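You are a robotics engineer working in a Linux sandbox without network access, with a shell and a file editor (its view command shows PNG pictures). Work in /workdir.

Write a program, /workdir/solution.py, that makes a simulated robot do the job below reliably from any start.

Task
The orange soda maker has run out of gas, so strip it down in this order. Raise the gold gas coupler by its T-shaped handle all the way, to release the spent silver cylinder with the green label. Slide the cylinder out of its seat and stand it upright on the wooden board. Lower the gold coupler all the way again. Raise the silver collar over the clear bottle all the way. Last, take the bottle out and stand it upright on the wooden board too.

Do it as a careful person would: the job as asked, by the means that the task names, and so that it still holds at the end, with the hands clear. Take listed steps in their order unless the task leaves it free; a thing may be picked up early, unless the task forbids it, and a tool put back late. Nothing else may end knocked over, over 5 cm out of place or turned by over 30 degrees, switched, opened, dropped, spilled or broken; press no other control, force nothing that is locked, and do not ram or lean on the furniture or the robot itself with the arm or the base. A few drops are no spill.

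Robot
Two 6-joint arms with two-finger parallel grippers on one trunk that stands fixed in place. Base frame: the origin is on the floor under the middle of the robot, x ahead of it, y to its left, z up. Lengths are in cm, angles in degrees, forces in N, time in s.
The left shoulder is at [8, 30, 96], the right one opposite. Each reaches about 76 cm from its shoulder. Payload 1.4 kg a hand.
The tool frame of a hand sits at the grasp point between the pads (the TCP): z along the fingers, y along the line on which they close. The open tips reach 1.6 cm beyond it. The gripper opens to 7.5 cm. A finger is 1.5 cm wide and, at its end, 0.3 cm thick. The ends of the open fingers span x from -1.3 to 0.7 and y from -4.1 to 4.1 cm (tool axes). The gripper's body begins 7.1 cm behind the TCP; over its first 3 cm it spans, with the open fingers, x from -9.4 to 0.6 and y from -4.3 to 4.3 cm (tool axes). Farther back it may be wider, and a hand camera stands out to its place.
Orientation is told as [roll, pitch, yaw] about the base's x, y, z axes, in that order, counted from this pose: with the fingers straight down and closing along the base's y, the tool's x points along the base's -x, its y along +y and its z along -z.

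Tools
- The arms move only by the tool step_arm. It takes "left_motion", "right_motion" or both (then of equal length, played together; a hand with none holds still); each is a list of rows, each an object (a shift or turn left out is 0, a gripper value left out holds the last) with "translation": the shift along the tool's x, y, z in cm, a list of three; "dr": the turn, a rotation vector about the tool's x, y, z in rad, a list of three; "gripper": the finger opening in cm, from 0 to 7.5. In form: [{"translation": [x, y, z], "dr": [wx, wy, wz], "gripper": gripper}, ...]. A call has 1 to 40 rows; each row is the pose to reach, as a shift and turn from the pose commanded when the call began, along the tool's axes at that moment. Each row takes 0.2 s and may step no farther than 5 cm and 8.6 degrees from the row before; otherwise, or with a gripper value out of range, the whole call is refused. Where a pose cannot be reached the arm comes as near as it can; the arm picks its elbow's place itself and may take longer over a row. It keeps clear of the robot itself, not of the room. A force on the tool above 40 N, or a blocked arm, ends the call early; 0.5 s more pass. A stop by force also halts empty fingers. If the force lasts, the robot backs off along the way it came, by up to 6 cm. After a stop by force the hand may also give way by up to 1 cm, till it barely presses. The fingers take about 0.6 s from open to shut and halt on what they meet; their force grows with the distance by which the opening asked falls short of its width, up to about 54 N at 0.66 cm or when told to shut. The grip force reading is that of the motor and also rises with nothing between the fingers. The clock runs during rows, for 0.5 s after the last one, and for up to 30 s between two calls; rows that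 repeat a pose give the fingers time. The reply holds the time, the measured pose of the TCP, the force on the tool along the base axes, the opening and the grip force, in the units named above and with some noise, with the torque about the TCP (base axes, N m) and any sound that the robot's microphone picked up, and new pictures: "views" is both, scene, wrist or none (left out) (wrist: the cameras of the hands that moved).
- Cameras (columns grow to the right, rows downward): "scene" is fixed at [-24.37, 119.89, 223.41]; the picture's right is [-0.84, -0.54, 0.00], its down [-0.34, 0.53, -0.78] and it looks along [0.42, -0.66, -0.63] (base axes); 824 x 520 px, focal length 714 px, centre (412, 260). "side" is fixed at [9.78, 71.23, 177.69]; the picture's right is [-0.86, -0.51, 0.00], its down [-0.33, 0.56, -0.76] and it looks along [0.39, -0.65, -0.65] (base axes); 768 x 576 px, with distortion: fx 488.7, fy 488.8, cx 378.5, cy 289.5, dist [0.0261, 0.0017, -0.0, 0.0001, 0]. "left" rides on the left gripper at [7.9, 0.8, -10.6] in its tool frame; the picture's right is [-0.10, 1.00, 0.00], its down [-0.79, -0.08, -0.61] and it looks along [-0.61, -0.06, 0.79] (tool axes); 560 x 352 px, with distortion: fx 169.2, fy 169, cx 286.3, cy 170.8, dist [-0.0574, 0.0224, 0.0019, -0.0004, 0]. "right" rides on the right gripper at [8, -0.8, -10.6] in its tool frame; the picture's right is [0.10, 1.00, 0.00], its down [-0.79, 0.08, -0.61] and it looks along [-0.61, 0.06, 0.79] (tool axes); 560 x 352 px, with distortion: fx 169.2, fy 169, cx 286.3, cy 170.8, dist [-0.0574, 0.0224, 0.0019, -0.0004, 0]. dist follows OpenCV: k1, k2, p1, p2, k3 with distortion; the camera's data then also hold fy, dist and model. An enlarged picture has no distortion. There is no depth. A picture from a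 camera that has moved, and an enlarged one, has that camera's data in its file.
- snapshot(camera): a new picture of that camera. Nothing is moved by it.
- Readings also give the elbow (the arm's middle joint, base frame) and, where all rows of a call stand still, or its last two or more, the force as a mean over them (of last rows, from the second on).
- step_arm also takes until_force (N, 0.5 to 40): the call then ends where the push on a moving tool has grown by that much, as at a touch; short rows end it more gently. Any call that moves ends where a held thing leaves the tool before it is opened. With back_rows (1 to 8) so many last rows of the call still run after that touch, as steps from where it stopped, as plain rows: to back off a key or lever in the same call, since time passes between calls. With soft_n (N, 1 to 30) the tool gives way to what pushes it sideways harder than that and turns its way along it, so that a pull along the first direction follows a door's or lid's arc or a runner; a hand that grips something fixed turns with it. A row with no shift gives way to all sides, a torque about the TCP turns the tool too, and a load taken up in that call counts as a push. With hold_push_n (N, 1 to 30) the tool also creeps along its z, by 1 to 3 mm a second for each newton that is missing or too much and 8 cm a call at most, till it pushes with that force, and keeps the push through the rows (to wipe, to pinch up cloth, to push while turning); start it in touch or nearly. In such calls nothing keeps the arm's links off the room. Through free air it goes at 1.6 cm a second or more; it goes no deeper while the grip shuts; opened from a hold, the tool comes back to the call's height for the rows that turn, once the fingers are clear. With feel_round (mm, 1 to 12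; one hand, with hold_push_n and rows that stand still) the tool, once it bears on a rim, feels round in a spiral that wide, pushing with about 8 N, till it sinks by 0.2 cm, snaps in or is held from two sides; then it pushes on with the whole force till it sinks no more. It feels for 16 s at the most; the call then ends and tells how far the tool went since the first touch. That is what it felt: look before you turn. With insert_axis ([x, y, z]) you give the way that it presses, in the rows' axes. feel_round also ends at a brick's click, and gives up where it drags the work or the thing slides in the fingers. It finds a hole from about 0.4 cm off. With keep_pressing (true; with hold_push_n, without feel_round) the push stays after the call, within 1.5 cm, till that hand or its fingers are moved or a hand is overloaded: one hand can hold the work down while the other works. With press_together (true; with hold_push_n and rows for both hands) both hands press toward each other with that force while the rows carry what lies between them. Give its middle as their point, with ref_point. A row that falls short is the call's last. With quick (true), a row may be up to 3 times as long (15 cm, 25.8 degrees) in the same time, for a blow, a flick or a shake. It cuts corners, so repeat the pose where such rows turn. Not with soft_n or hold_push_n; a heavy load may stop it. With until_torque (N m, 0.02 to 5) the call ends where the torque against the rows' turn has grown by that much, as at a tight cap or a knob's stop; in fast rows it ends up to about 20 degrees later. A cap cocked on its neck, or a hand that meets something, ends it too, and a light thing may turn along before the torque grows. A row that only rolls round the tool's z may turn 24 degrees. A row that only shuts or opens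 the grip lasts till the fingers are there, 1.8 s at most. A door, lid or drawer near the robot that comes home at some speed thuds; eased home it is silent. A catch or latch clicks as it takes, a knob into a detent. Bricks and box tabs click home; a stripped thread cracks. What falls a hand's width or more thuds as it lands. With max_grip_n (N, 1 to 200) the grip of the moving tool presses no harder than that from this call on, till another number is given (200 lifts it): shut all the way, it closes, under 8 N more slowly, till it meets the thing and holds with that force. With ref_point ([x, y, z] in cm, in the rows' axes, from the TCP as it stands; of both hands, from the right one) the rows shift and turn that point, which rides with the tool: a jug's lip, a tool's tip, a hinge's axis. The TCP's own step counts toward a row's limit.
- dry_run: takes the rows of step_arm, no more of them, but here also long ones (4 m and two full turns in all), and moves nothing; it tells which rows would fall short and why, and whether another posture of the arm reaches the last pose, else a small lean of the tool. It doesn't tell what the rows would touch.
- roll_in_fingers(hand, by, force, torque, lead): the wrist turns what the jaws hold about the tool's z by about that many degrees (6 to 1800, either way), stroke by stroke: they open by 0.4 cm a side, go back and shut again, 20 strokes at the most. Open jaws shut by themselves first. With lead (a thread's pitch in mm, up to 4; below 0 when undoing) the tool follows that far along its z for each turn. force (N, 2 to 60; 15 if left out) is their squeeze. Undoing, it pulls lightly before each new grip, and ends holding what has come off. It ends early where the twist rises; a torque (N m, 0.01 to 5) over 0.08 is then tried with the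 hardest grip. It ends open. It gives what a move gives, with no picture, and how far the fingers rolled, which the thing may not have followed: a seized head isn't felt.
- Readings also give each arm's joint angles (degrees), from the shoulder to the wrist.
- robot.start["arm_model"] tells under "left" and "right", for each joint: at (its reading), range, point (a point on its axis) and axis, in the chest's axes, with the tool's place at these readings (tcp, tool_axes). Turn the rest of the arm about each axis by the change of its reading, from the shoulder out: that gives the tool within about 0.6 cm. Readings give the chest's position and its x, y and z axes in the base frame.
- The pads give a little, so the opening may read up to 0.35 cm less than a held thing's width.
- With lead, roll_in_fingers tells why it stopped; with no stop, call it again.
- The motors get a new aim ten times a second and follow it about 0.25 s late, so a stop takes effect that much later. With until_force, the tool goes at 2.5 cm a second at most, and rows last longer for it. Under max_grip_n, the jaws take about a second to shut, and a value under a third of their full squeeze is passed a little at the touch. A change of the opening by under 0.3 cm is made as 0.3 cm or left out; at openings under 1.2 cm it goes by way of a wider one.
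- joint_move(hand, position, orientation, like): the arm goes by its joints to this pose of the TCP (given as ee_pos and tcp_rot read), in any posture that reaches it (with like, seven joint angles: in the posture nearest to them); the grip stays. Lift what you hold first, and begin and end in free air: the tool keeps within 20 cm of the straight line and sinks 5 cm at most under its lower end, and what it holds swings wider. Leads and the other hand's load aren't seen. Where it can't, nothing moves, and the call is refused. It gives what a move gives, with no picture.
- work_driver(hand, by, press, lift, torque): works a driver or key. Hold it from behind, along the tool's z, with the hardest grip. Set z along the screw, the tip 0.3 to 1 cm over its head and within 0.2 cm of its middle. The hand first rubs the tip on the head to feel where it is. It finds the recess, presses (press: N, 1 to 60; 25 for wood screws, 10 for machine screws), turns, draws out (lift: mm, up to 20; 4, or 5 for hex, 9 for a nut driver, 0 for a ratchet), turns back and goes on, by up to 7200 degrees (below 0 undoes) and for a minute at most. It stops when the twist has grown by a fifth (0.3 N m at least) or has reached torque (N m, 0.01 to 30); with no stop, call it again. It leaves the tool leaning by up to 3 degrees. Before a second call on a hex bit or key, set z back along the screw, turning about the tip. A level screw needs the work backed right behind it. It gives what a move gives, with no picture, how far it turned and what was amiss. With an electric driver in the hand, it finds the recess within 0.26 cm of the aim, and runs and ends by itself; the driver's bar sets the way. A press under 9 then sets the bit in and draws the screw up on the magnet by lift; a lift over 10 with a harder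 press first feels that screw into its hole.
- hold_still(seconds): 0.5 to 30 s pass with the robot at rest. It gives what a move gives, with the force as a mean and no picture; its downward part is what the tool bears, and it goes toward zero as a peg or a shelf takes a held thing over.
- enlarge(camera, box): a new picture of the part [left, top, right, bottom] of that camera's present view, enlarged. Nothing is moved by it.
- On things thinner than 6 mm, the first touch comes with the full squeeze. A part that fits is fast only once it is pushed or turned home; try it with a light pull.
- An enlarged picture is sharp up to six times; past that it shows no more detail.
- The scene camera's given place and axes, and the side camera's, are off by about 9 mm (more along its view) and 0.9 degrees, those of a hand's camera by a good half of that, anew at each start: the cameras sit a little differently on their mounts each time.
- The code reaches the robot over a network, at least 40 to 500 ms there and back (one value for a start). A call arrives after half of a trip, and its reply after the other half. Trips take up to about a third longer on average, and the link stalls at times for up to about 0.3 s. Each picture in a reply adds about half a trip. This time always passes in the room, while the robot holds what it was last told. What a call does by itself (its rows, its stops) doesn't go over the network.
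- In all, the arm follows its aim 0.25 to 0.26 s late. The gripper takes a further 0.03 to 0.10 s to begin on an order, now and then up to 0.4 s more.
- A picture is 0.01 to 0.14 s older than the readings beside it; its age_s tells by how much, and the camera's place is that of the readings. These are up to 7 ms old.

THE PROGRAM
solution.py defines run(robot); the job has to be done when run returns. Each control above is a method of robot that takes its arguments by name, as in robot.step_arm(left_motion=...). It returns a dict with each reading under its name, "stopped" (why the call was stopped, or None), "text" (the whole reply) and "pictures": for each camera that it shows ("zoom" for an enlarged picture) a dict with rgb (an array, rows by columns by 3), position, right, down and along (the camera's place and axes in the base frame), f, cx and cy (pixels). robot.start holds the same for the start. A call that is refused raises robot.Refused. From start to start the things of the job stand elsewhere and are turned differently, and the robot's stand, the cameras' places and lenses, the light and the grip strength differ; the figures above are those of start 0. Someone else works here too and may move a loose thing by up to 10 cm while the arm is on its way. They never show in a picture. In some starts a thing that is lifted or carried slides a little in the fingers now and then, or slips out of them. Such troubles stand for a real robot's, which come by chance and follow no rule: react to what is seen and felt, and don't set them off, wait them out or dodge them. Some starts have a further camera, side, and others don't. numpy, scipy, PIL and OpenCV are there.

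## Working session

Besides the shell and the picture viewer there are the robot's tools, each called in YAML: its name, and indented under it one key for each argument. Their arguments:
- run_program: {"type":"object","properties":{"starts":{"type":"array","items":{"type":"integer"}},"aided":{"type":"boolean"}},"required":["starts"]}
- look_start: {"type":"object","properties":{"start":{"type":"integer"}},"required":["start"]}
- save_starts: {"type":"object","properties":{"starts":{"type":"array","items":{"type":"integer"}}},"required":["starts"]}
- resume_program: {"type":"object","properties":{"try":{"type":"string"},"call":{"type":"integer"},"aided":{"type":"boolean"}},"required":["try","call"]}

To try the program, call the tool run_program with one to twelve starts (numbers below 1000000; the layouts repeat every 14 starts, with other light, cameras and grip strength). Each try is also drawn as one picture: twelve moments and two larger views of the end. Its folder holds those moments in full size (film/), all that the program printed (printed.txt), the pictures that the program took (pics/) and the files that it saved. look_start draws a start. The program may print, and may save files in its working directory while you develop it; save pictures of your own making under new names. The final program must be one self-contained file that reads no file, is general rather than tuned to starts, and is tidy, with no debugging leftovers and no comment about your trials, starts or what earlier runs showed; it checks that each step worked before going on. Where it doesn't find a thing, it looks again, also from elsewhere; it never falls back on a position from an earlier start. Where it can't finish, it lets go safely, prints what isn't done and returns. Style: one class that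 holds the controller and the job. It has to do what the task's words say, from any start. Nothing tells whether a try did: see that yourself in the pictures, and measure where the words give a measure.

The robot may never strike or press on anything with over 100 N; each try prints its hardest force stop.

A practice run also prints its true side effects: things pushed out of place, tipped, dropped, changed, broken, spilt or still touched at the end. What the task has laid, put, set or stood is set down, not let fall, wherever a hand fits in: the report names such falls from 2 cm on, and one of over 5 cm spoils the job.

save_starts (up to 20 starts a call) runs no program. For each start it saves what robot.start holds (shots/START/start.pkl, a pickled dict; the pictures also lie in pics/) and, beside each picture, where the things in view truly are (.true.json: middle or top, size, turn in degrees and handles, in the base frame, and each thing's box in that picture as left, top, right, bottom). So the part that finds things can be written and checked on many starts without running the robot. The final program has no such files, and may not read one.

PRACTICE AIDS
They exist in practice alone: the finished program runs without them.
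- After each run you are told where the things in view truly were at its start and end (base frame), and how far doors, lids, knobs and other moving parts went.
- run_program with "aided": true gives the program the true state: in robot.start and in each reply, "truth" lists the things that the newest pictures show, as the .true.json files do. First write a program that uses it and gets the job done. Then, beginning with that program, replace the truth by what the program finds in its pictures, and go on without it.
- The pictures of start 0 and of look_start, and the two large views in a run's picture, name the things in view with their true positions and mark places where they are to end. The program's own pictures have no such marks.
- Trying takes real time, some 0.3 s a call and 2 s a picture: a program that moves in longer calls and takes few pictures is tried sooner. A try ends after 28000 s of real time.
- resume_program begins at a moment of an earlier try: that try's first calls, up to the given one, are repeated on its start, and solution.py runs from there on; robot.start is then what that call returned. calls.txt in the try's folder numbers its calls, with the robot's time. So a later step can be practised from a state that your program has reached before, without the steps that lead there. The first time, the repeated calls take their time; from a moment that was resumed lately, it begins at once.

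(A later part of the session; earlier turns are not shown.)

```bash
cd /workdir; d=$(ls -d runs/* | tail -1); ls $d; cat $d/log.txt
```

```text
calls.txt
film
film.png
fit004.png
fit005.png
fit007.png
fit013.png
fit016.png
fit021.png
fit027.png
fit031.png
fit034.png
fit038.png
fit043.png
fit046.png
fit048.png
fit050.png
fit052.png
fit054.png
fit056.png
fit058.png
log.txt
looks.pkl
pics
printed.txt
solution.py
left 1.0 [  7.68   0.69 -10.35]
right 1.0 [ 7.55 -0.44 -9.79]
[58.31 -8.13 90.73] 0.36872633873859295
1 4s l n15 d[-24.4   6.6  11. ] -> [-27.99  43.52  23.32] [ 9.6 25.2  0.1] F[ 1 -2  4] w7.50/0  ["left joints allow a turn about the tool's z of: [120.0, -130.0]"] 
2 8s r n14 d[-23.9  -0.6  10.4] -> [-28.83 -26.58  23.16] [-10.8  25.4   0.1] F[ 0  1 -1] w7.50/0  ["right joints allow a turn about the tool's z of: [130.0, -120.0]"] 
3 10s r n6 d[ 2.4 10.8 -4.1] -> [-20.17 -20.1   18.67] [30.1 25.5  0.9] F[-2  2 -3] w7.50/0  ["right joints allow a turn about the tool's z of: [140.0, -90.0]"] 
4 11s r n1 d[0. 0. 0.] -> [-20.16 -20.07  18.67] [30.1 25.5  0.9] F[-2  1 -2] w7.50/0  ["right joints allow a turn about the tool's z of: [140.0, -90.0]"] | cp -0.0 col 4.5 cyl [ 0.  -8.5 15.2] t0 bot [ 0.   6.2 12.8] t0
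   locate share 0.60 jump [-0.51 -0.   -0.63] [-0.6 -1.2 -4.1] err [-0.52 -0.04 -0.63] [ 0.56 -1.17 -3.8 ]
5 12s r n1 d[0. 0. 0.] -> [-20.68 -20.1   18.05] [29.5 24.3 -3.2] F[-2  1 -3] w7.50/0  ["right joints allow a turn about the tool's z of: [140.0, -90.0]"] | cp -0.0 col 4.5 cyl [ 0.  -8.5 15.2] t0 bot [ 0.   6.2 12.8] t0
   locate share 0.58 jump [-0.08  0.01 -0.05] [-0.1 -0.2  0. ] err [-0.59 -0.04 -0.68] [ 0.67 -1.34 -3.69]
6 17s r n15 d[  5.4 -13.8   6.9] -> [-15.94  -9.75  29.63] [ 8.6 -0.2 88.8] F[-3 -3 -2] w7.50/0  ["right joints allow a turn about the tool's z of: [20.0, -210.0]"] 
7 18s r n1 d[0. 0. 0.] -> [-15.94  -9.74  29.64] [ 8.6 -0.2 88.8] F[-1 -1 -3] w7.50/0  ["right joints allow a turn about the tool's z of: [20.0, -210.0]"] | cp -0.0 col 4.5 cyl [ 0.  -8.5 15.2] t0 bot [ 0.   6.2 12.8] t0
   locate share 0.71 jump [0.31 0.8  1.  ] [ 2.8 -2.3  1.1] err [-0.3   0.76  0.3 ] [-1.59  1.44 -2.54]
(np.float64(-0.02481349418083364), np.float64(0.6909090909090909))
8 20s r n1 d[0. 0. 0.] -> [-15.62  -8.89  30.67] [11.1 -2.6 90.1] F[-1 -1 -1] w4.50/0  ["right joints allow a turn about the tool's z of: [20.0, -210.0]"] 
9 21s r n2 d[ 5.2 -0.4 -0.9] -> [-10.63  -8.85  29.8 ] [ 8.7 -0.1 90.2] F[-4  0 -5] w4.50/0  ["right joints allow a turn about the tool's z of: [20.0, -210.0]"] 
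10 22s r n1 d[ 0.2 -0.3  0. ] -> [-10.43  -9.3   30.05] [ 7.9 -0.4 90.2] F[-2  0 -2] w4.50/0  ["right joints allow a turn about the tool's z of: [20.0, -210.0]"] 
11 23s r n1 d[-0.   0.2 -0.3] -> [-10.39  -9.26  30.03] [ 7.5 -0.3 90.2] F[-2 -1 -1] w4.50/0  ["right joints allow a turn about the tool's z of: [20.0, -210.0]"] 
12 24s r n1 d[-0.1  0.1 -0.2] -> [-10.43  -9.11  29.98] [ 7.8 -0.1 90. ] F[-1 -2  1] w4.50/0  ["right joints allow a turn about the tool's z of: [20.0, -210.0]"] 
13 25s r n1 d[0. 0. 0.] -> [-10.43  -9.11  29.98] [ 7.8 -0.1 90. ] F[-1  0 -1] w4.50/0  ["right joints allow a turn about the tool's z of: [20.0, -210.0]"] | cp -0.0 col 4.5 cyl [ 0.  -8.5 15.2] t0 bot [ 0.   6.2 12.8] t0
   locate share 0.79 jump [ 0.02  0.11 -0.04] [-0.1  0.   0.1] err [-0.27  0.87  0.26] [-1.61  1.33 -2.39]
14 27s r n3 d[ 4.4  0.6 -0.1] -> [-6.1  -8.35 29.38] [ 7.9  1.  90. ] F[-7  0 -3] w4.50/0  ["right joints allow a turn about the tool's z of: [20.0, -210.0]"] 
15 28s r n1 d[ 0.1 -0.1  0.4] -> [-5.99 -8.54 29.88] [ 8.1  0.1 90. ] F[-4 -1 -3] w4.50/0  ["right joints allow a turn about the tool's z of: [20.0, -210.0]"] 
16 29s r n1 d[0. 0. 0.] -> [-5.99 -8.55 29.88] [ 8.1  0.1 90. ] F[-4  0 -1] w4.50/0  ["right joints allow a turn about the tool's z of: [20.0, -210.0]"] | cp -0.0 col 4.5 cyl [ 0.  -8.5 15.2] t0 bot [ 0.   6.2 12.8] t0
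   locate share 0.88 jump [-0.07  0.36 -0.04] [ 0.2 -0.2 -0.1] err [-0.35  1.24  0.23] [-1.74  1.57 -2.53]
17 31s r n1 d[0. 0. 0.] -> [-6.03 -8.18 29.82] [ 8.7 -0.1 89.9] F[-2  0 -1] w1.17/52  ["right joints allow a turn about the tool's z of: [20.0, -210.0]"] | cp 0.0 col 4.5 cyl [ 0.  -8.5 15.2] t0 bot [ 0.   6.2 12.8] t0
18 33s r n3 d[-0.  0.  1.] -> [-6.04 -8.13 29.86] [ 8.7  0.7 89.8] F[-6 -1 -6] w1.17/52  ["right joints allow a turn about the tool's z of: [20.0, -210.0]"] | cp 0.0 col 4.5 cyl [ 0.  -8.5 15.2] t0 bot [ 0.   6.2 12.8] t0
19 34s r n3 d[-0.  0.  1.] -> [-5.94 -8.14 29.96] [ 8.7  2.3 89.9] F[-7 -1 -8] w1.20/52  ["right joints allow a turn about the tool's z of: [20.0, -210.0]"] | cp 0.0 col 4.5 cyl [ 0.  -8.5 15.2] t0 bot [ 0.   6.2 12.9] t0
20 36s r n3 d[-0.  0.  1.] -> [-5.71 -8.09 30.1 ] [ 8.8  3.7 89.9] F[-6 -2 -9] w1.23/52  ["right joints allow a turn about the tool's z of: [20.0, -210.0]"] | cp 0.01 col 4.5 cyl [ 0.  -8.5 15.2] t1 bot [-0.1  6.2 12.8] t1
21 37s r n1 d[0. 0. 0.] -> [-5.71 -8.1  30.1 ] [ 8.8  3.7 89.9] F[-6 -2 -8] w1.23/52  ["right joints allow a turn about the tool's z of: [20.0, -210.0]"] | cp 0.01 col 4.5 cyl [ 0.  -8.5 15.2] t1 bot [-0.1  6.2 12.8] t1
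   locate share 0.85 jump [-0.25 -0.18 -0.24] [-0.2 -0.4 -0.2] err [-0.6   1.06 -0.02] [-2.16  1.45 -2.71]
22 39s r n3 d[-0.  0.  1.] -> [-5.85 -8.29 29.98] [ 8.6  4.2 89.8] F[ -5  -1 -13] w1.26/52  ["right joints allow a turn about the tool's z of: [20.0, -210.0]"] | cp 0.01 col 4.5 cyl [-0.1 -8.5 15.2] t1 bot [-0.1  6.2 12.9] t1
23 40s r n3 d[-0.  0.  1.] -> [-5.45 -8.28 30.21] [ 8.4  5.4 90. ] F[ -2   0 -14] w1.29/52  ["right joints allow a turn about the tool's z of: [20.0, -210.0]"] | cp 0.02 col 4.5 cyl [-0.1 -8.5 15.2] t2 bot [-0.1  6.2 12.9] t2
24 42s r n3 d[-0.  0.  1.] -> [-5.27 -8.23 30.35] [ 8.3  6.4 90. ] F[ -1   0 -14] w1.32/52  ["right joints allow a turn about the tool's z of: [20.0, -210.0]"] | cp 0.03 col 4.5 cyl [-0.2 -8.5 15.2] t2 bot [-0.2  6.2 12.8] t2
25 43s r n3 d[-0.  0.  1.] -> [-5.15 -8.36 30.6 ] [ 7.9  7.6 90.1] F[ -3   0 -19] w1.32/53  ["right joints allow a turn about the tool's z of: [20.0, -210.0]"] | cp 0.03 col 4.5 cyl [-0.3 -8.5 15.2] t4 bot [-0.2  6.2 12.9] t4
26 45s r n3 d[-0.  0.  1.] -> [-5.18 -8.45 30.92] [ 7.4  8.9 90.2] F[ -1   1 -17] w1.32/52  ["right joints allow a turn about the tool's z of: [20.0, -210.0]"] | cp 0.04 col 4.5 cyl [-0.4 -8.5 15.2] t5 bot [-0.2  6.3 12.9] t5
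27 46s r n1 d[0. 0. 0.] -> [-5.17 -8.47 30.91] [ 7.4  8.9 90.2] F[  0  -1 -16] w1.32/52  ["right joints allow a turn about the tool's z of: [20.0, -210.0]"] | cp 0.05 col 4.5 cyl [-0.4 -8.5 15.2] t5 bot [-0.2  6.3 12.9] t5
   locate share 0.84 jump [-0.71  0.23 -1.03] [ 0.7 -3.7 -0.8] err [-1.32  1.3  -1.04] [-5.88  2.21 -3.57]
28 47s r n1 d[ 0.2 -0.1 -1.5] -> [-5.78 -8.17 29.89] [ 8.2  4.2 89.3] F[ 6  1 -4] w1.26/52  ["right joints allow a turn about the tool's z of: [20.0, -210.0]"] | cp 0.05 col 4.5 cyl [-0.5 -8.5 15.3] t5 bot [-0.3  6.3 12.9] t5
29 49s r n1 d[0. 0. 0.] -> [-6.54 -8.35 30.12] [ 8.5  4.5 87.5] F[ 1  0 -2] w4.50/2  ["right joints allow a turn about the tool's z of: [20.0, -210.0]"] | cp 0.06 col 4.5 cyl [ 0.1 -8.5 15.2] t0 bot [-0.1  6.2 12.8] t0
30 50s r n3 d[-7.6 -1.5 -2.1] -> [-15.22  -9.65  34.35] [ 9.1 -4.9 87.8] F[ 1 -1  5] w4.47/0  ["right joints allow a turn about the tool's z of: [20.0, -210.0]"] | cp 0.15 col 4.5 cyl [ 0.1 -8.5 15.2] t0 bot [ 0.   6.3 12.8] t0
31 51s r n1 d[0. 0. 0.] -> [-15.22  -9.64  34.32] [ 9.  -4.9 87.8] F[0 0 3] w4.47/0  ["right joints allow a turn about the tool's z of: [20.0, -210.0]"] | cp 0.15 col 4.5 cyl [ 0.1 -8.5 15.2] t0 bot [ 0.   6.3 12.8] t0
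   locate share 0.74 jump [ 1.25 -0.24  1.14] [-0.2  3.4  1.1] err [-0.07  1.07  0.13] [-2.52  2.22 -2.63]
(np.float64(0.2693052393276764), np.float64(0.7454545454545455))
32 53s r n1 d[0. 0. 0.] -> [-13.92  -9.86  35.42] [ 9.  -1.4 89.2] F[ 0 -1  3] w7.47/0  ["right joints allow a turn about the tool's z of: [20.0, -210.0]"] | cp 0.15 col 4.5 cyl [ 0.1 -8.5 15.2] t0 bot [ 0.   6.3 12.8] t0
33 57s r n15 d[18.8 -4.7  9. ] -> [ -6.26 -16.91  16.84] [55.1 -0.6  0.5] F[-7  2  0] w7.47/0  ["right joints allow a turn about the tool's z of: [100.0, -120.0]"] 
34 58s r n1 d[0. 0. 0.] -> [ -6.25 -16.91  16.85] [55.1 -0.6  0.4] F[-3  2  0] w7.47/0  ["right joints allow a turn about the tool's z of: [100.0, -120.0]"] | cp 0.15 col 4.5 cyl [ 0.1 -8.5 15.2] t0 bot [ 0.   6.3 12.8] t0
   locate share 0.47 jump [ 2.21 -0.79 -1.69] [ 7.  -9.6  2. ] err [ 2.14  0.31 -1.57] [-9.89 -6.94  0.41]
35 60s r n2 d[0.4 4.4 1.6] -> [ -3.28 -13.57  16.54] [55.4  0.2  0.6] F[ 3 -1 -1] w7.47/0  ["right joints allow a turn about the tool's z of: [130.0, -100.0]"] 
36 61s r n1 d[-0.2  0.1  0.5] -> [ -3.41 -13.49  17.17] [54.8  0.1 -0.4] F[ 4 -1  0] w7.47/0  ["right joints allow a turn about the tool's z of: [130.0, -100.0]"] 
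37 62s r n1 d[-0.   0.1 -0.2] -> [ -3.4  -13.39  17.06] [54.8  0.2 -0.3] F[ 4 -2  2] w7.47/0  ["right joints allow a turn about the tool's z of: [120.0, -110.0]"] 
38 63s r n1 d[0. 0. 0.] -> [ -3.41 -13.4   17.06] [54.8  0.2 -0.3] F[ 3 -1  2] w7.47/0  ["right joints allow a turn about the tool's z of: [120.0, -110.0]"] | cp 0.15 col 4.5 cyl [ 0.1 -8.5 15.2] t0 bot [ 0.   6.3 12.8] t0
   locate share 0.41 jump [-0.82  0.07  0.61] [-2.1 -3.4 -2.1] err [ 1.33  0.38 -0.96] [ -7.57 -10.43  -1.38]
39 66s r n5 d[3.5 5.6 0.2] -> [-0.08 -9.35 17.66] [53.8 -0.5 -0.6] F[-10  -5   0] w7.44/0  ["right joints allow a turn about the tool's z of: [130.0, -100.0]"] 
40 67s r n2 d[ 0.1  1.1 -0.5] -> [ 0.26 -9.17 17.63] [54.3 -0.3 -0.8] F[-1 -6  4] w7.44/0  ["right joints allow a turn about the tool's z of: [130.0, -100.0]"] 
41 68s r n2 d[-0.2  0.9 -0.5] -> [ 0.52 -8.42 17.51] [54.  -0.6 -1.1] F[-7 -7  1] w7.44/0  ["right joints allow a turn about the tool's z of: [130.0, -110.0]"] 
42 70s r n1 d[-0.4  0.1 -0.5] -> [ 0.5  -8.41 17.52] [54.1 -0.5 -1.3] F[-1 -5  4] w7.41/0  ["right joints allow a turn about the tool's z of: [130.0, -110.0]"] 
43 71s r n1 d[0. 0. 0.] -> [ 0.51 -8.41 17.51] [54.2 -0.5 -1.3] F[-1 -6  4] w7.44/0  ["right joints allow a turn about the tool's z of: [130.0, -110.0]"] | cp 0.14 col 4.5 cyl [ 0.2 -8.6 15.2] t0 bot [ 0.1  6.2 12.8] t0
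   locate share 0.59 jump [-0.91 -0.3   0.98] [-1.6  2.2  0.5] err [0.42 0.07 0.03] [-5.97 -8.17 -0.82]
44 73s r n1 d[0. 0. 0.] -> [-0.3  -8.63 18.49] [52.7  1.5 -1. ] F[-3 -4  2] w5.88/51  ["right joints allow a turn about the tool's z of: [130.0, -110.0]"] | cp 0.14 col 4.5 cyl [ 0.  -8.3 15.2] t1 bot [ 0.1  6.2 12.8] t0
45 74s r n3 d[-0.1 -0.1  1. ] -> [-0.31 -8.62 18.58] [52.5  2.4  0.2] F[-5 -4 -2] w5.85/48  ["right joints allow a turn about the tool's z of: [130.0, -110.0]"] | cp 0.14 col 4.5 cyl [ 0.  -8.3 15.2] t1 bot [ 0.1  6.2 12.8] t0
46 75s r n1 d[0. 0. 0.] -> [-0.31 -8.62 18.58] [52.6  2.4  0.2] F[-3 -4  0] w5.85/49  ["right joints allow a turn about the tool's z of: [130.0, -110.0]"] | cp 0.14 col 4.5 cyl [ 0.  -8.3 15.2] t1 bot [ 0.1  6.2 12.8] t0
   locate share 0.39 jump [ 0.2  -0.66  0.25] [-0.2  2.   0.2] err [ 0.62 -0.59  0.28] [-5.68 -6.12 -0.71]
47 77s r n3 d[-0.  -0.1  1. ] -> [-0.13 -9.28 18.89] [52.1  5.6  1.4] F[-4 -3 -2] w5.82/47  ["right joints allow a turn about the tool's z of: [130.0, -110.0]"] | cp 0.14 col 4.5 cyl [ 0.  -8.3 15.2] t1 bot [ 0.1  6.2 12.8] t0
48 78s r n1 d[0. 0. 0.] -> [-0.13 -9.28 18.89] [52.1  5.6  1.4] F[-5 -4 -3] w5.82/47  ["right joints allow a turn about the tool's z of: [130.0, -110.0]"] | cp 0.14 col 4.5 cyl [ 0.  -8.3 15.2] t1 bot [ 0.1  6.2 12.8] t0
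   locate share 0.37 jump [-0.07 -1.22 -0.68] [1.  0.1 0.8] err [ 0.57 -1.82 -0.4 ] [-6.7  -5.97 -0.04]
49 80s r n3 d[-0.  -0.1  1. ] -> [ -0.25 -10.52  18.27] [53.5  6.3  2.5] F[-8 -5 -7] w5.79/47  ["right joints allow a turn about the tool's z of: [130.0, -110.0]"] | cp 0.18 col 4.5 cyl [ 0.  -8.3 15.2] t1 bot [ 0.1  6.2 12.9] t0
50 81s r n1 d[0. 0. 0.] -> [ -0.25 -10.51  18.26] [53.5  6.3  2.5] F[-8 -3 -6] w5.79/47  ["right joints allow a turn about the tool's z of: [130.0, -110.0]"] | cp 0.19 col 4.5 cyl [ 0.  -8.3 15.2] t1 bot [ 0.1  6.2 12.8] t0
   locate share 0.43 jump [-0.07 -1.1   0.57] [ 0.3  1.2 -2. ] err [ 0.52 -2.92  0.18] [-6.86 -4.91 -2.12]
51 83s r n3 d[-0.  -0.1  1. ] -> [ -0.3  -11.63  18.95] [54.2  8.4  1. ] F[-2 -4 -7] w5.79/47  ["right joints allow a turn about the tool's z of: [130.0, -110.0]"] | cp 0.27 col 4.5 cyl [-0.1 -8.3 15.3] t0 bot [ 0.1  6.2 12.9] t0
52 84s r n1 d[0. 0. 0.] -> [ -0.3  -11.63  18.93] [54.2  8.4  1. ] F[-6 -4 -8] w5.79/47  ["right joints allow a turn about the tool's z of: [130.0, -110.0]"] | cp 0.27 col 4.5 cyl [-0.1 -8.3 15.3] t0 bot [ 0.1  6.2 12.9] t0
   locate share 0.38 jump [-0.06 -1.12 -0.25] [ 0.6 -1.   0.3] err [ 0.47 -4.04 -0.05] [-7.52 -5.86 -1.82]
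53 86s r n3 d[-0.  -0.1  1. ] -> [ -0.36 -12.76  18.76] [55.1  8.5  1.8] F[ -7  -4 -10] w5.79/47  ["right joints allow a turn about the tool's z of: [130.0, -110.0]"] | cp 0.38 col 4.5 cyl [-0.2 -8.3 15.3] t0 bot [ 0.   6.2 12.9] t0
54 87s r n1 d[0. 0. 0.] -> [ -0.36 -12.76  18.76] [55.1  8.5  1.8] F[ -8  -4 -10] w5.79/47  ["right joints allow a turn about the tool's z of: [130.0, -110.0]"] | cp 0.38 col 4.5 cyl [-0.1 -8.3 15.3] t0 bot [ 0.1  6.2 12.9] t0
   locate share 0.41 jump [-0.23 -1.26  0.66] [-0.1  0.2 -0.4] err [ 0.25 -5.31  0.61] [-7.35 -5.68 -2.25]
55 89s r n3 d[-0.  -0.1  1. ] -> [ -0.68 -14.05  19.5 ] [55.3  9.9  2.1] F[ -3  -4 -10] w5.79/47  ["right joints allow a turn about the tool's z of: [130.0, -110.0]"] | cp 0.48 col 4.5 cyl [-0.3 -8.3 15.2] t0 bot [ 0.1  6.2 12.8] t1
56 90s r n1 d[0. 0. 0.] -> [ -0.68 -14.05  19.49] [55.3  9.9  2.1] F[ -7  -3 -12] w5.79/46  ["right joints allow a turn about the tool's z of: [130.0, -110.0]"] | cp 0.49 col 4.5 cyl [-0.3 -8.3 15.2] t0 bot [ 0.   6.2 12.8] t1
   locate share 0.43 jump [-0.13 -0.07  1.14] [ 0.2 -1.8  0.2] err [ 0.12 -5.38  1.77] [-7.7  -7.44 -1.98]
57 92s r n3 d[-0.1 -0.1  1. ] -> [ -0.82 -14.15  20.69] [55.6  9.   2.8] F[ -7  -2 -14] w5.79/46  ["right joints allow a turn about the tool's z of: [130.0, -110.0]"] | cp 0.56 col 4.5 cyl [-0.3 -8.4 15.2] t1 bot [ 0.1  6.2 12.8] t1
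58 93s r n1 d[0. 0. 0.] -> [ -0.82 -14.15  20.68] [55.6  9.   2.8] F[ -7  -2 -14] w5.79/46  ["right joints allow a turn about the tool's z of: [130.0, -110.0]"] | cp 0.56 col 4.5 cyl [-0.3 -8.4 15.2] t1 bot [ 0.1  6.2 12.8] t1
   locate share 0.44 jump [-0.   -0.78  0.18] [ 0.8 -1.7  0.9] err [ 0.13 -6.16  1.96] [-8.6  -8.99 -1.18]
```

```bash
cd /workdir && ls && wc -l src/*.py job.py && cat src/1_head.py
```

```text
__pycache__
a.png
b.png
base.py
c.png
fitfing.py
fitgeo.py
geo.pkl
geo.py
job.py
kin.py
m0.png
m1.png
m2.png
m3.png
mk.sh
mont.py
ov.py
pics
runs
shots
solution.py
src
start0
t1.py
tab.py
  361 src/1_head.py
  132 src/2_ctl.py
   41 src/dev.py
   28 job.py
  562 total
"""Strip down the soda maker: gas coupler up, cylinder onto the board, coupler down,
collar up, bottle onto the board.

Things are found by fitting the outlines of solid models to the pictures. The job is
planned in the machine's frame: the origin lies on the worktop under the machine's middle,
x points away from the robot, y towards the bottle's side and z up. Lengths are in cm.
"""
import cv2
import numpy as np
from scipy.linalg import expm
from scipy.spatial import ConvexHull
from scipy.spatial.transform import Rotation

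X, Y, Z = np.eye(3)

# The things of the job, in the machine's frame.
PLATE_TOP = 1.6
CYLINDER_SEAT = np.array([0.0, -8.5, PLATE_TOP])
BOTTLE_SEAT = np.array([0.0, 6.2, PLATE_TOP])
CUP_DEPTH = 4.0
CYLINDER_HEIGHT = 27.2
BOARD_SIZE = np.array([36.0, 25.0, 2.2])
TRAVEL = {"coupler": 5.2, "collar": 4.5}
USUAL_WORKTOP = 91.0

# Outline of one open finger as the hand's camera sees it, in the tool's frame.
FINGER_OUTLINE = np.array([[-3.65, 3.75, -3.0], [-2.35, 3.75, -1.0], [-0.61, 3.75, 1.29],
                           [0.5, 3.75, 1.23], [0.55, 3.95, 1.23], [0.6, 4.13, 0.0],
                           [0.6, 4.41, -1.5], [0.6, 5.05, -3.0]])
OPEN = 7.5


# ---------------------------------------------------------------- geometry

def frame(position=(0, 0, 0), rotation=None):
    pose = np.eye(4)
    pose[:3, 3] = position
    if rotation is not None:
        pose[:3, :3] = rotation
    return pose


def apply(pose, points):
    return np.asarray(points, float) @ pose[:3, :3].T + pose[:3, 3]


def turn(axis, degrees):
    return Rotation.from_rotvec(np.radians(degrees) * np.asarray(axis, float)).as_matrix()


def rotvec(rotation):
    return Rotation.from_matrix(rotation).as_rotvec()


def hand_axes(yaw, dip=0.0, roll=0.0):
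    """Tool axes with the fingers along yaw, dipped by dip; at roll 0 the camera hangs below."""
    return turn(Z, yaw) @ turn(Y, dip) @ turn(X, roll) @ turn(Y, 90)


def shifts(spread, axes=(X, Y, Z)):
    """Twists of the shifts that a fit may make, each as long as its likely size."""
    return [np.r_[spread * axis, 0, 0, 0] for axis in axes]


def turns(degrees, pivot, axes=(X, Y, Z)):
    """Twists of the turns about a pivot that a fit may make."""
    return [np.radians(degrees) * np.r_[np.cross(pivot, axis), axis] for axis in axes]


def motion_of(twist):
    matrix = np.zeros((4, 4))
    matrix[:3, :3] = np.cross(np.eye(3), twist[3:])
    matrix[:3, 3] = twist[:3]
    return expm(matrix)


# ---------------------------------------------------------------- solid models

def solid(points, colour=None):
    """A convex solid; one with a colour guides the coarse search of a fit."""
    planes = np.unique(ConvexHull(points).equations.round(4), axis=0)
    return {"points": np.asarray(points, float), "planes": planes, "colour": colour}


def box(low, high, radius, colour=None):
    low, high = np.array(low, float), np.array(high, float)
    octant = np.sin(np.pi / 8 * np.array([[i, j, 4 - i - j] for i in range(5) for j in range(5 - i)]))
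    octant /= np.linalg.norm(octant, axis=1, keepdims=True)
    corner = (high - low) / 2 - radius + radius * octant
    signs = [(a, b, c) for a in (-1, 1) for b in (-1, 1) for c in (-1, 1)]
    return solid(np.vstack([(low + high) / 2 + corner * sign for sign in signs]), colour)


def lathe(profile, colour=None):
    """A round solid about z, from pairs of radius and height."""
    angle = np.linspace(0, 2 * np.pi, 32, endpoint=False)
    ring = np.c_[np.cos(angle), np.sin(angle), 0 * angle]
    return solid(np.vstack([radius * ring + height * Z for radius, height in profile]), colour)


def placed(solids, pose):
    inverse = np.linalg.inv(pose)
    return [dict(s, points=apply(pose, s["points"]), planes=s["planes"] @ inverse) for s in solids]


BODY = [box([-4.5, -4.5, 1.6], [4.5, 0.75, 31.6], 1.1, "orange"),
        box([-5.17, -4.5, 31.55], [5.17, 11.15, 37.0], 1.7, "orange"),
        box([-7.0, -12.5, 0.0], [7.0, 12.5, PLATE_TOP], 0.5),
        box([-1.56, -10.1, 36.1], [1.56, -4.6, 37.0], 0.2),
        *placed([lathe([(3.38, 0.0), (3.38, CUP_DEPTH)])], frame(CYLINDER_SEAT))]
SLIDERS = {"coupler": [box([-7.96, -9.57, 29.25], [-1.4, -7.43, 30.35], 0.4, "black"),
                       *placed([lathe([(1.38, 26.25), (1.38, 28.8)])], frame(CYLINDER_SEAT))],
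           "collar": [box([-1.8, 8.8, 24.77], [1.8, 13.5, 25.86], 0.4, "black"),
                      *placed([lathe([(2.5, 22.7), (2.7, 23.0), (2.7, 24.75), (2.5, 25.05)])],
                              frame(BOTTLE_SEAT))]}
LOOSE = {"cylinder": [lathe([(2.92, 8.0), (2.92, 15.5)], "green"),
                      lathe([(2.9, 0.0), (2.9, 22.0), (1.24, 25.05)]),
                      lathe([(0.85, 25.05), (0.85, CYLINDER_HEIGHT)])],
         "bottle": [lathe([(3.9, 0.0), (3.9, 14.05), (2.04, 20.5)]),
                    lathe([(2.04, 20.5), (2.04, 22.5)])]}
BOARD = [box(BOARD_SIZE * [-0.5, -0.5, 0], BOARD_SIZE * [0.5, 0.5, 1], 0.6, "wood")]


def gripper_hulls(opening):
    """Corner points of the two fingers and of the gripper's body, in the tool's frame."""
    finger = np.array([[0.7, 0, 1.4], [-0.7, 0, 1.4], [0.7, 0.3, 1.4], [0.7, 2.7, -5.5],
                       [0.7, 0, -6], [-6, 0, -6], [-6, 1.5, -6]]) + opening / 2 * Y
    body = [[x, y, z] for x in (-9.4, -0.5) for y in (-5, 5) for z in (-6, -12)]
    return [finger, finger * [1, -1, 1], np.array(body, float)]


# ---------------------------------------------------------------- pictures

def ramp(value, low, high):
    return np.clip((value - low) / (high - low), 0, 1)


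def make_view(picture):
    """A picture with its camera's pose and with a map for each colour that is looked for."""
    rgb = cv2.GaussianBlur(picture["rgb"].astype(np.float32), (0, 0), 0.7)
    red, green, blue = np.moveaxis(rgb, 2, 0)
    log = np.log(rgb + 15)
    light = log.mean(axis=2)
    usual = np.median(light)
    redness = (red - green) / (red + 10)
    yellowness = np.log((green + 8) / (blue + 8)) - 0.6 * np.log((red + 8) / (green + 8))
    axes = np.column_stack([picture["right"], picture["down"], picture["along"]])
    return {"pose": frame(picture["position"], Rotation.from_matrix(axes).as_matrix()),
            "focal": np.array([picture["f"], picture.get("fy", picture["f"])]),
            "centre": np.array([picture["cx"], picture["cy"]]) - 0.5,
            "dist": picture.get("dist", np.zeros(5)),
            "log": log,
            "clear": np.ones(light.shape, np.float32),
            "orange": ramp(redness, 0.33, 0.55),
            "green": ramp((np.minimum(green, 1.4 * blue) - red) / (green + 10), 0.05, 0.35),
            "wood": (ramp(yellowness, 0.1, 0.3) * ramp(light - usual, -0.5, -0.1)
                     * ramp(redness, 0.52, 0.42)),
            "black": ramp(light - usual, 0.3, -0.9) * ramp(redness, 0.5, 0.3)}


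def in_camera(view, points):
    return (points - view["pose"][:3, 3]) @ view["pose"][:3, :3]


def project(view, points):
    local = in_camera(view, points)
    x, y = np.clip(local[:, :2] / np.maximum(local[:, 2:], 0.1), -3, 3).T
    k1, k2, p1, p2, k3 = view["dist"]
    r2 = x * x + y * y
    gain = 1 + r2 * (k1 + r2 * (k2 + r2 * k3))
    bent = np.c_[x * gain + 2 * p1 * x * y + p2 * (r2 + 2 * x * x),
                 y * gain + 2 * p2 * x * y + p1 * (r2 + 2 * y * y)]
    return bent * view["focal"] + view["centre"]


def read(image, pixels, outside=0.0):
    """An image's values at an array of pixels of two or three dimensions."""
    values = cv2.remap(image, np.array(pixels, np.float32, ndmin=3), None, cv2.INTER_LINEAR,
                       borderMode=cv2.BORDER_CONSTANT, borderValue=outside)
    return values[0] if pixels.ndim == 2 else values


def hidden(points, eye, blocker, margin):
    """Which points lie in or behind a solid, grown by a margin, as seen from the eye."""
    normals, offsets = blocker["planes"][:, :3], blocker["planes"][:, 3]
    slope = (points - eye) @ normals.T
    crossing = (margin - offsets - normals @ eye) / np.where(np.abs(slope) < 1e-9, 1e-9, slope)
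    enter = np.where(slope < 0, crossing, -np.inf).max(axis=1)
    leave = np.where(slope > 0, crossing, np.inf).min(axis=1)
    return (enter < leave) & (enter < 1) & (leave > 0)


def outline(view, solids, blockers=(), spacing=0.5):
    """The visible points of the solids' outlines, their directions and their colours."""
    eye = view["pose"][:3, 3]
    points, tangents, colours = [np.zeros((0, 3))], [np.zeros((0, 3))], []
    for part in solids:
        local = in_camera(view, part["points"])
        ahead = local[:, 2] > 1
        if ahead.sum() < 8:
            continue
        corners = part["points"][ahead][ConvexHull(local[ahead, :2] / local[ahead, 2:]).vertices]
        sides = np.roll(corners, -1, axis=0) - corners
        lengths = np.linalg.norm(sides, axis=1)
        ends = np.cumsum(lengths)
        along = np.arange(spacing / 2, ends[-1], spacing)
        side = np.searchsorted(ends, along)
        tangent = sides[side] / lengths[side, None]
        point = corners[side] + tangent * (along - ends[side] + lengths[side])[:, None]
        seen = read(view["clear"], project(view, point)) > 0.99
        for other in [*solids, *blockers]:
            if other is not part and seen.any():
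                margin = -0.1 if part["colour"] == "green" else 0.1
                seen[seen] = ~hidden(point[seen], eye, other, margin)
        points.append(point[seen])
        tangents.append(tangent[seen])
        colours += [part["colour"]] * int(seen.sum())
    return np.vstack(points), np.vstack(tangents), np.array(colours, object)


def linearise(view, points, tangents, twists):
    """Pixels, outward normals, pixels per cm and the pixels' change under each twist."""
    pixels = project(view, points)
    along = project(view, points + 0.01 * tangents) - pixels
    normals = along[:, ::-1] * [1, -1] / np.maximum(np.linalg.norm(along, axis=1, keepdims=True), 1e-9)
    scale = view["focal"][0] / in_camera(view, points)[:, 2]
    change = [(project(view, points + 1e-3 * (t[:3] + np.cross(t[3:], points))) - pixels) / 1e-3
              for t in twists]
    return pixels, normals, scale, np.array(change)


def search_colours(view, outline_, twists, amounts, spread, band):
    """The step in the twists that best puts each colour inside its outline and not outside."""
    points, tangents, colours = outline_
    pixels, normals, scale, change = linearise(view, points, tangents, twists)
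    reach = np.maximum(band * scale, 1.5)
    maps = {}
    for colour in set(colours) - {None}:
        blurred = cv2.GaussianBlur(view[colour], (0, 0), 0.6 * float(np.median(reach)))
        maps[colour] = np.where(view["clear"] > 0, blurred, np.nan).astype(np.float32)
    random = np.random.default_rng(0)
    mean, cover = np.zeros(len(twists)), spread ** 2 * np.eye(len(twists))
    for _ in range(8):
        steps = random.multivariate_normal(mean, cover, 400)
        score = -0.002 * len(points) * ((amounts + steps) ** 2).sum(axis=1) / np.sqrt(len(twists))
        for colour, image in maps.items():
            own = colours == colour
            moved = pixels[own] + np.tensordot(steps, change[:, own], 1)
            out = normals[own] * reach[own, None]
            score += np.nansum(read(image, moved - out, np.nan) - read(image, moved + out, np.nan), axis=1)
        best = steps[np.argsort(score)[-40:]]
        mean, cover = best.mean(axis=0), 0.15 * cover + np.atleast_2d(np.cov(best.T))
    return mean


def nearest_edges(view, pixels, normals, window, darker_inside=False):
    """For each pixel: how far along its normal the strongest edge lies, and whether there is one."""
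    ticks = np.linspace(-1, 1, 25)
    line = pixels[:, None] + (window[:, None] * ticks)[..., None] * normals[:, None]
    step = read(view["log"], line + normals[:, None]) - read(view["log"], line - normals[:, None])
    strength = step.mean(axis=2) * np.sqrt(3) if darker_inside else np.linalg.norm(step, axis=2)
    peak = np.argmax(strength * (1 - 0.3 * ticks ** 2), axis=1)
    inner = np.clip(peak, 1, len(ticks) - 2)
    before, top, after = (strength[np.arange(len(peak)), inner + k] for k in (-1, 0, 1))
    fine = np.clip(0.5 * (before - after) / np.minimum(before - 2 * top + after, -1e-6), -0.5, 0.5)
    return window * (ticks[inner] + fine * (ticks[1] - ticks[0])), (peak == inner) & (top > 0.1)


def fit(view, trace, twists, bands=(1.2, 0.5), windows=(0.6, 0.45, 0.3, 0.3, 0.25), darker_inside=False):
    """Move a model by the given twists until its outline lies on the picture's edges.

    trace(view) gives the model's outline. Returns the model's motion and the share of the
    outline that then has an edge right on it.
    """
    twists = np.array(twists)
    amounts, share = np.zeros(len(twists)), 0.0
    for stage, size in enumerate([*bands, *windows]):
        moved = dict(view, pose=motion_of(-amounts @ twists) @ view["pose"])
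        points, tangents, colours = trace(moved)
        if len(points) < 12:
            return np.eye(4), 0.0
        if stage < len(bands):
            amounts += search_colours(moved, (points, tangents, colours), twists, amounts,
                                      1.3 if stage == 0 else 0.5, size)
            continue
        pixels, normals, scale, change = linearise(moved, points, tangents, twists)
        window = np.maximum(size * scale, 2.0 + 2 * size)
        offset, found = nearest_edges(moved, pixels, normals, window, darker_inside)
        slopes = (change * normals).sum(axis=2).T
        step = np.zeros(len(twists))
        for _ in range(4):
            misfit = (offset - slopes @ step) / (0.4 * window)
            weight = found / (1 + misfit ** 2) ** 2 / (0.8 ** 2 + (0.1 * scale) ** 2)
            step = np.linalg.solve(slopes.T @ (slopes * weight[:, None]) + np.eye(len(twists)),
                                   slopes.T @ (weight * offset) - amounts)
        amounts += step
        share = np.mean(found & (np.abs(offset - slopes @ step) < np.maximum(0.12 * scale, 0.8)))
    return motion_of(amounts @ twists), share


def fit_solids(view, solids, twists, blockers=(), **stages):
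    return fit(view, lambda moved: outline(moved, solids, blockers), twists, **stages)


def finger_outline(_view):
    """Points along the outlines of both open fingers, in the tool's frame."""
    sides = np.diff(FINGER_OUTLINE, axis=0)
    points = np.vstack([FINGER_OUTLINE[:-1] + share * sides for share in np.arange(0.1, 1, 0.2)])
    tangents = np.tile(sides / np.linalg.norm(sides, axis=1, keepdims=True), (5, 1))
    return (np.vstack([points, points * [1, -1, 1]]), np.vstack([tangents, tangents * [-1, 1, -1]]),
            np.array(["black"] * 2 * len(points), object))


def mask_gripper(view, mount, opening):
    """Mark the part of a hand camera's picture that its own gripper covers."""
    own = dict(view, pose=mount)
    for corners in gripper_hulls(opening):
        hull = cv2.convexHull(project(own, corners).round().astype(np.int32))
        cv2.fillConvexPoly(view["clear"], hull, 0.0)
    view["clear"] = cv2.erode(view["clear"], np.ones((7, 7)), borderValue=0.0)


def search_machine(view):
    """The machine's likeliest pose in the base frame, and how well it fits the picture."""
    spots = np.array([[x, y, USUAL_WORKTOP] for x in np.arange(30, 95, 2.0) for y in np.arange(-55, 55, 2.0)])
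    inside = np.array([[x, -2, z] for x in (-3, 3) for z in range(6, 32, 4)]
                      + [[x, y, 35] for x in (-3, 0, 3) for y in range(-3, 11, 3)])
    score = sum(read(view["orange"], project(view, spots + point)) for point in inside)
    results = []
    for _ in range(3):
        spot = spots[np.argmax(score)]
        score[np.linalg.norm(spots - spot, axis=1) < 10] = 0
        twists = shifts(3, (X, Y)) + shifts(1.5, [Z]) + turns(10, spot, [Z]) + turns(0.6, spot)
        motion, share = fit_solids(view, placed(BODY[:2], frame(spot)), twists,
                                   placed(LOOSE["bottle"], frame(spot + BOTTLE_SEAT))
                                   + placed(LOOSE["cylinder"], frame(spot + CYLINDER_SEAT)),
                                   bands=(2.0, 1.0, 0.5))
        pose = motion @ frame(spot)
        results.append((share * np.mean(read(view["orange"], project(view, apply(pose, inside)))), pose))
    quality, pose = max(results, key=lambda result: result[0])
    return pose, quality


def search_board(view, blockers):
    """The board's likeliest pose in the machine's frame, and how well it fits the picture."""
    xs, ys = np.arange(-45.0, 45), np.arange(-40.0, 95)
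    grid = np.array([[x, y, BOARD_SIZE[2]] for x in xs for y in ys])
    wood = read(view["wood"], project(view, grid)).reshape(len(xs), len(ys))
    offsets = np.stack(np.meshgrid(*[np.arange(-26.0, 27)] * 2, indexing="ij"), axis=2)
    best = (-np.inf, None)
    for yaw in range(0, 180, 6):
        beyond = (np.abs(offsets @ turn(Z, yaw)[:2, :2]) - BOARD_SIZE[:2] / 2).max(axis=2)
        kernel = (beyond < 0) - 1.0 * ((beyond > 0) & (beyond < 4))
        score = cv2.filter2D(wood, -1, kernel, borderType=cv2.BORDER_CONSTANT) / np.prod(BOARD_SIZE[:2])
        i, j = np.unravel_index(np.argmax(score), score.shape)
        if score[i, j] > best[0]:
            best = (score[i, j], frame([xs[i], ys[j], 0], turn(Z, yaw)))
    cover, pose = best
    motion, share = fit_solids(view, placed(BOARD, pose), shifts(2, (X, Y)) + turns(5, pose[:3, 3], [Z]),
                               blockers)
    return motion @ pose, min(cover, share)
```

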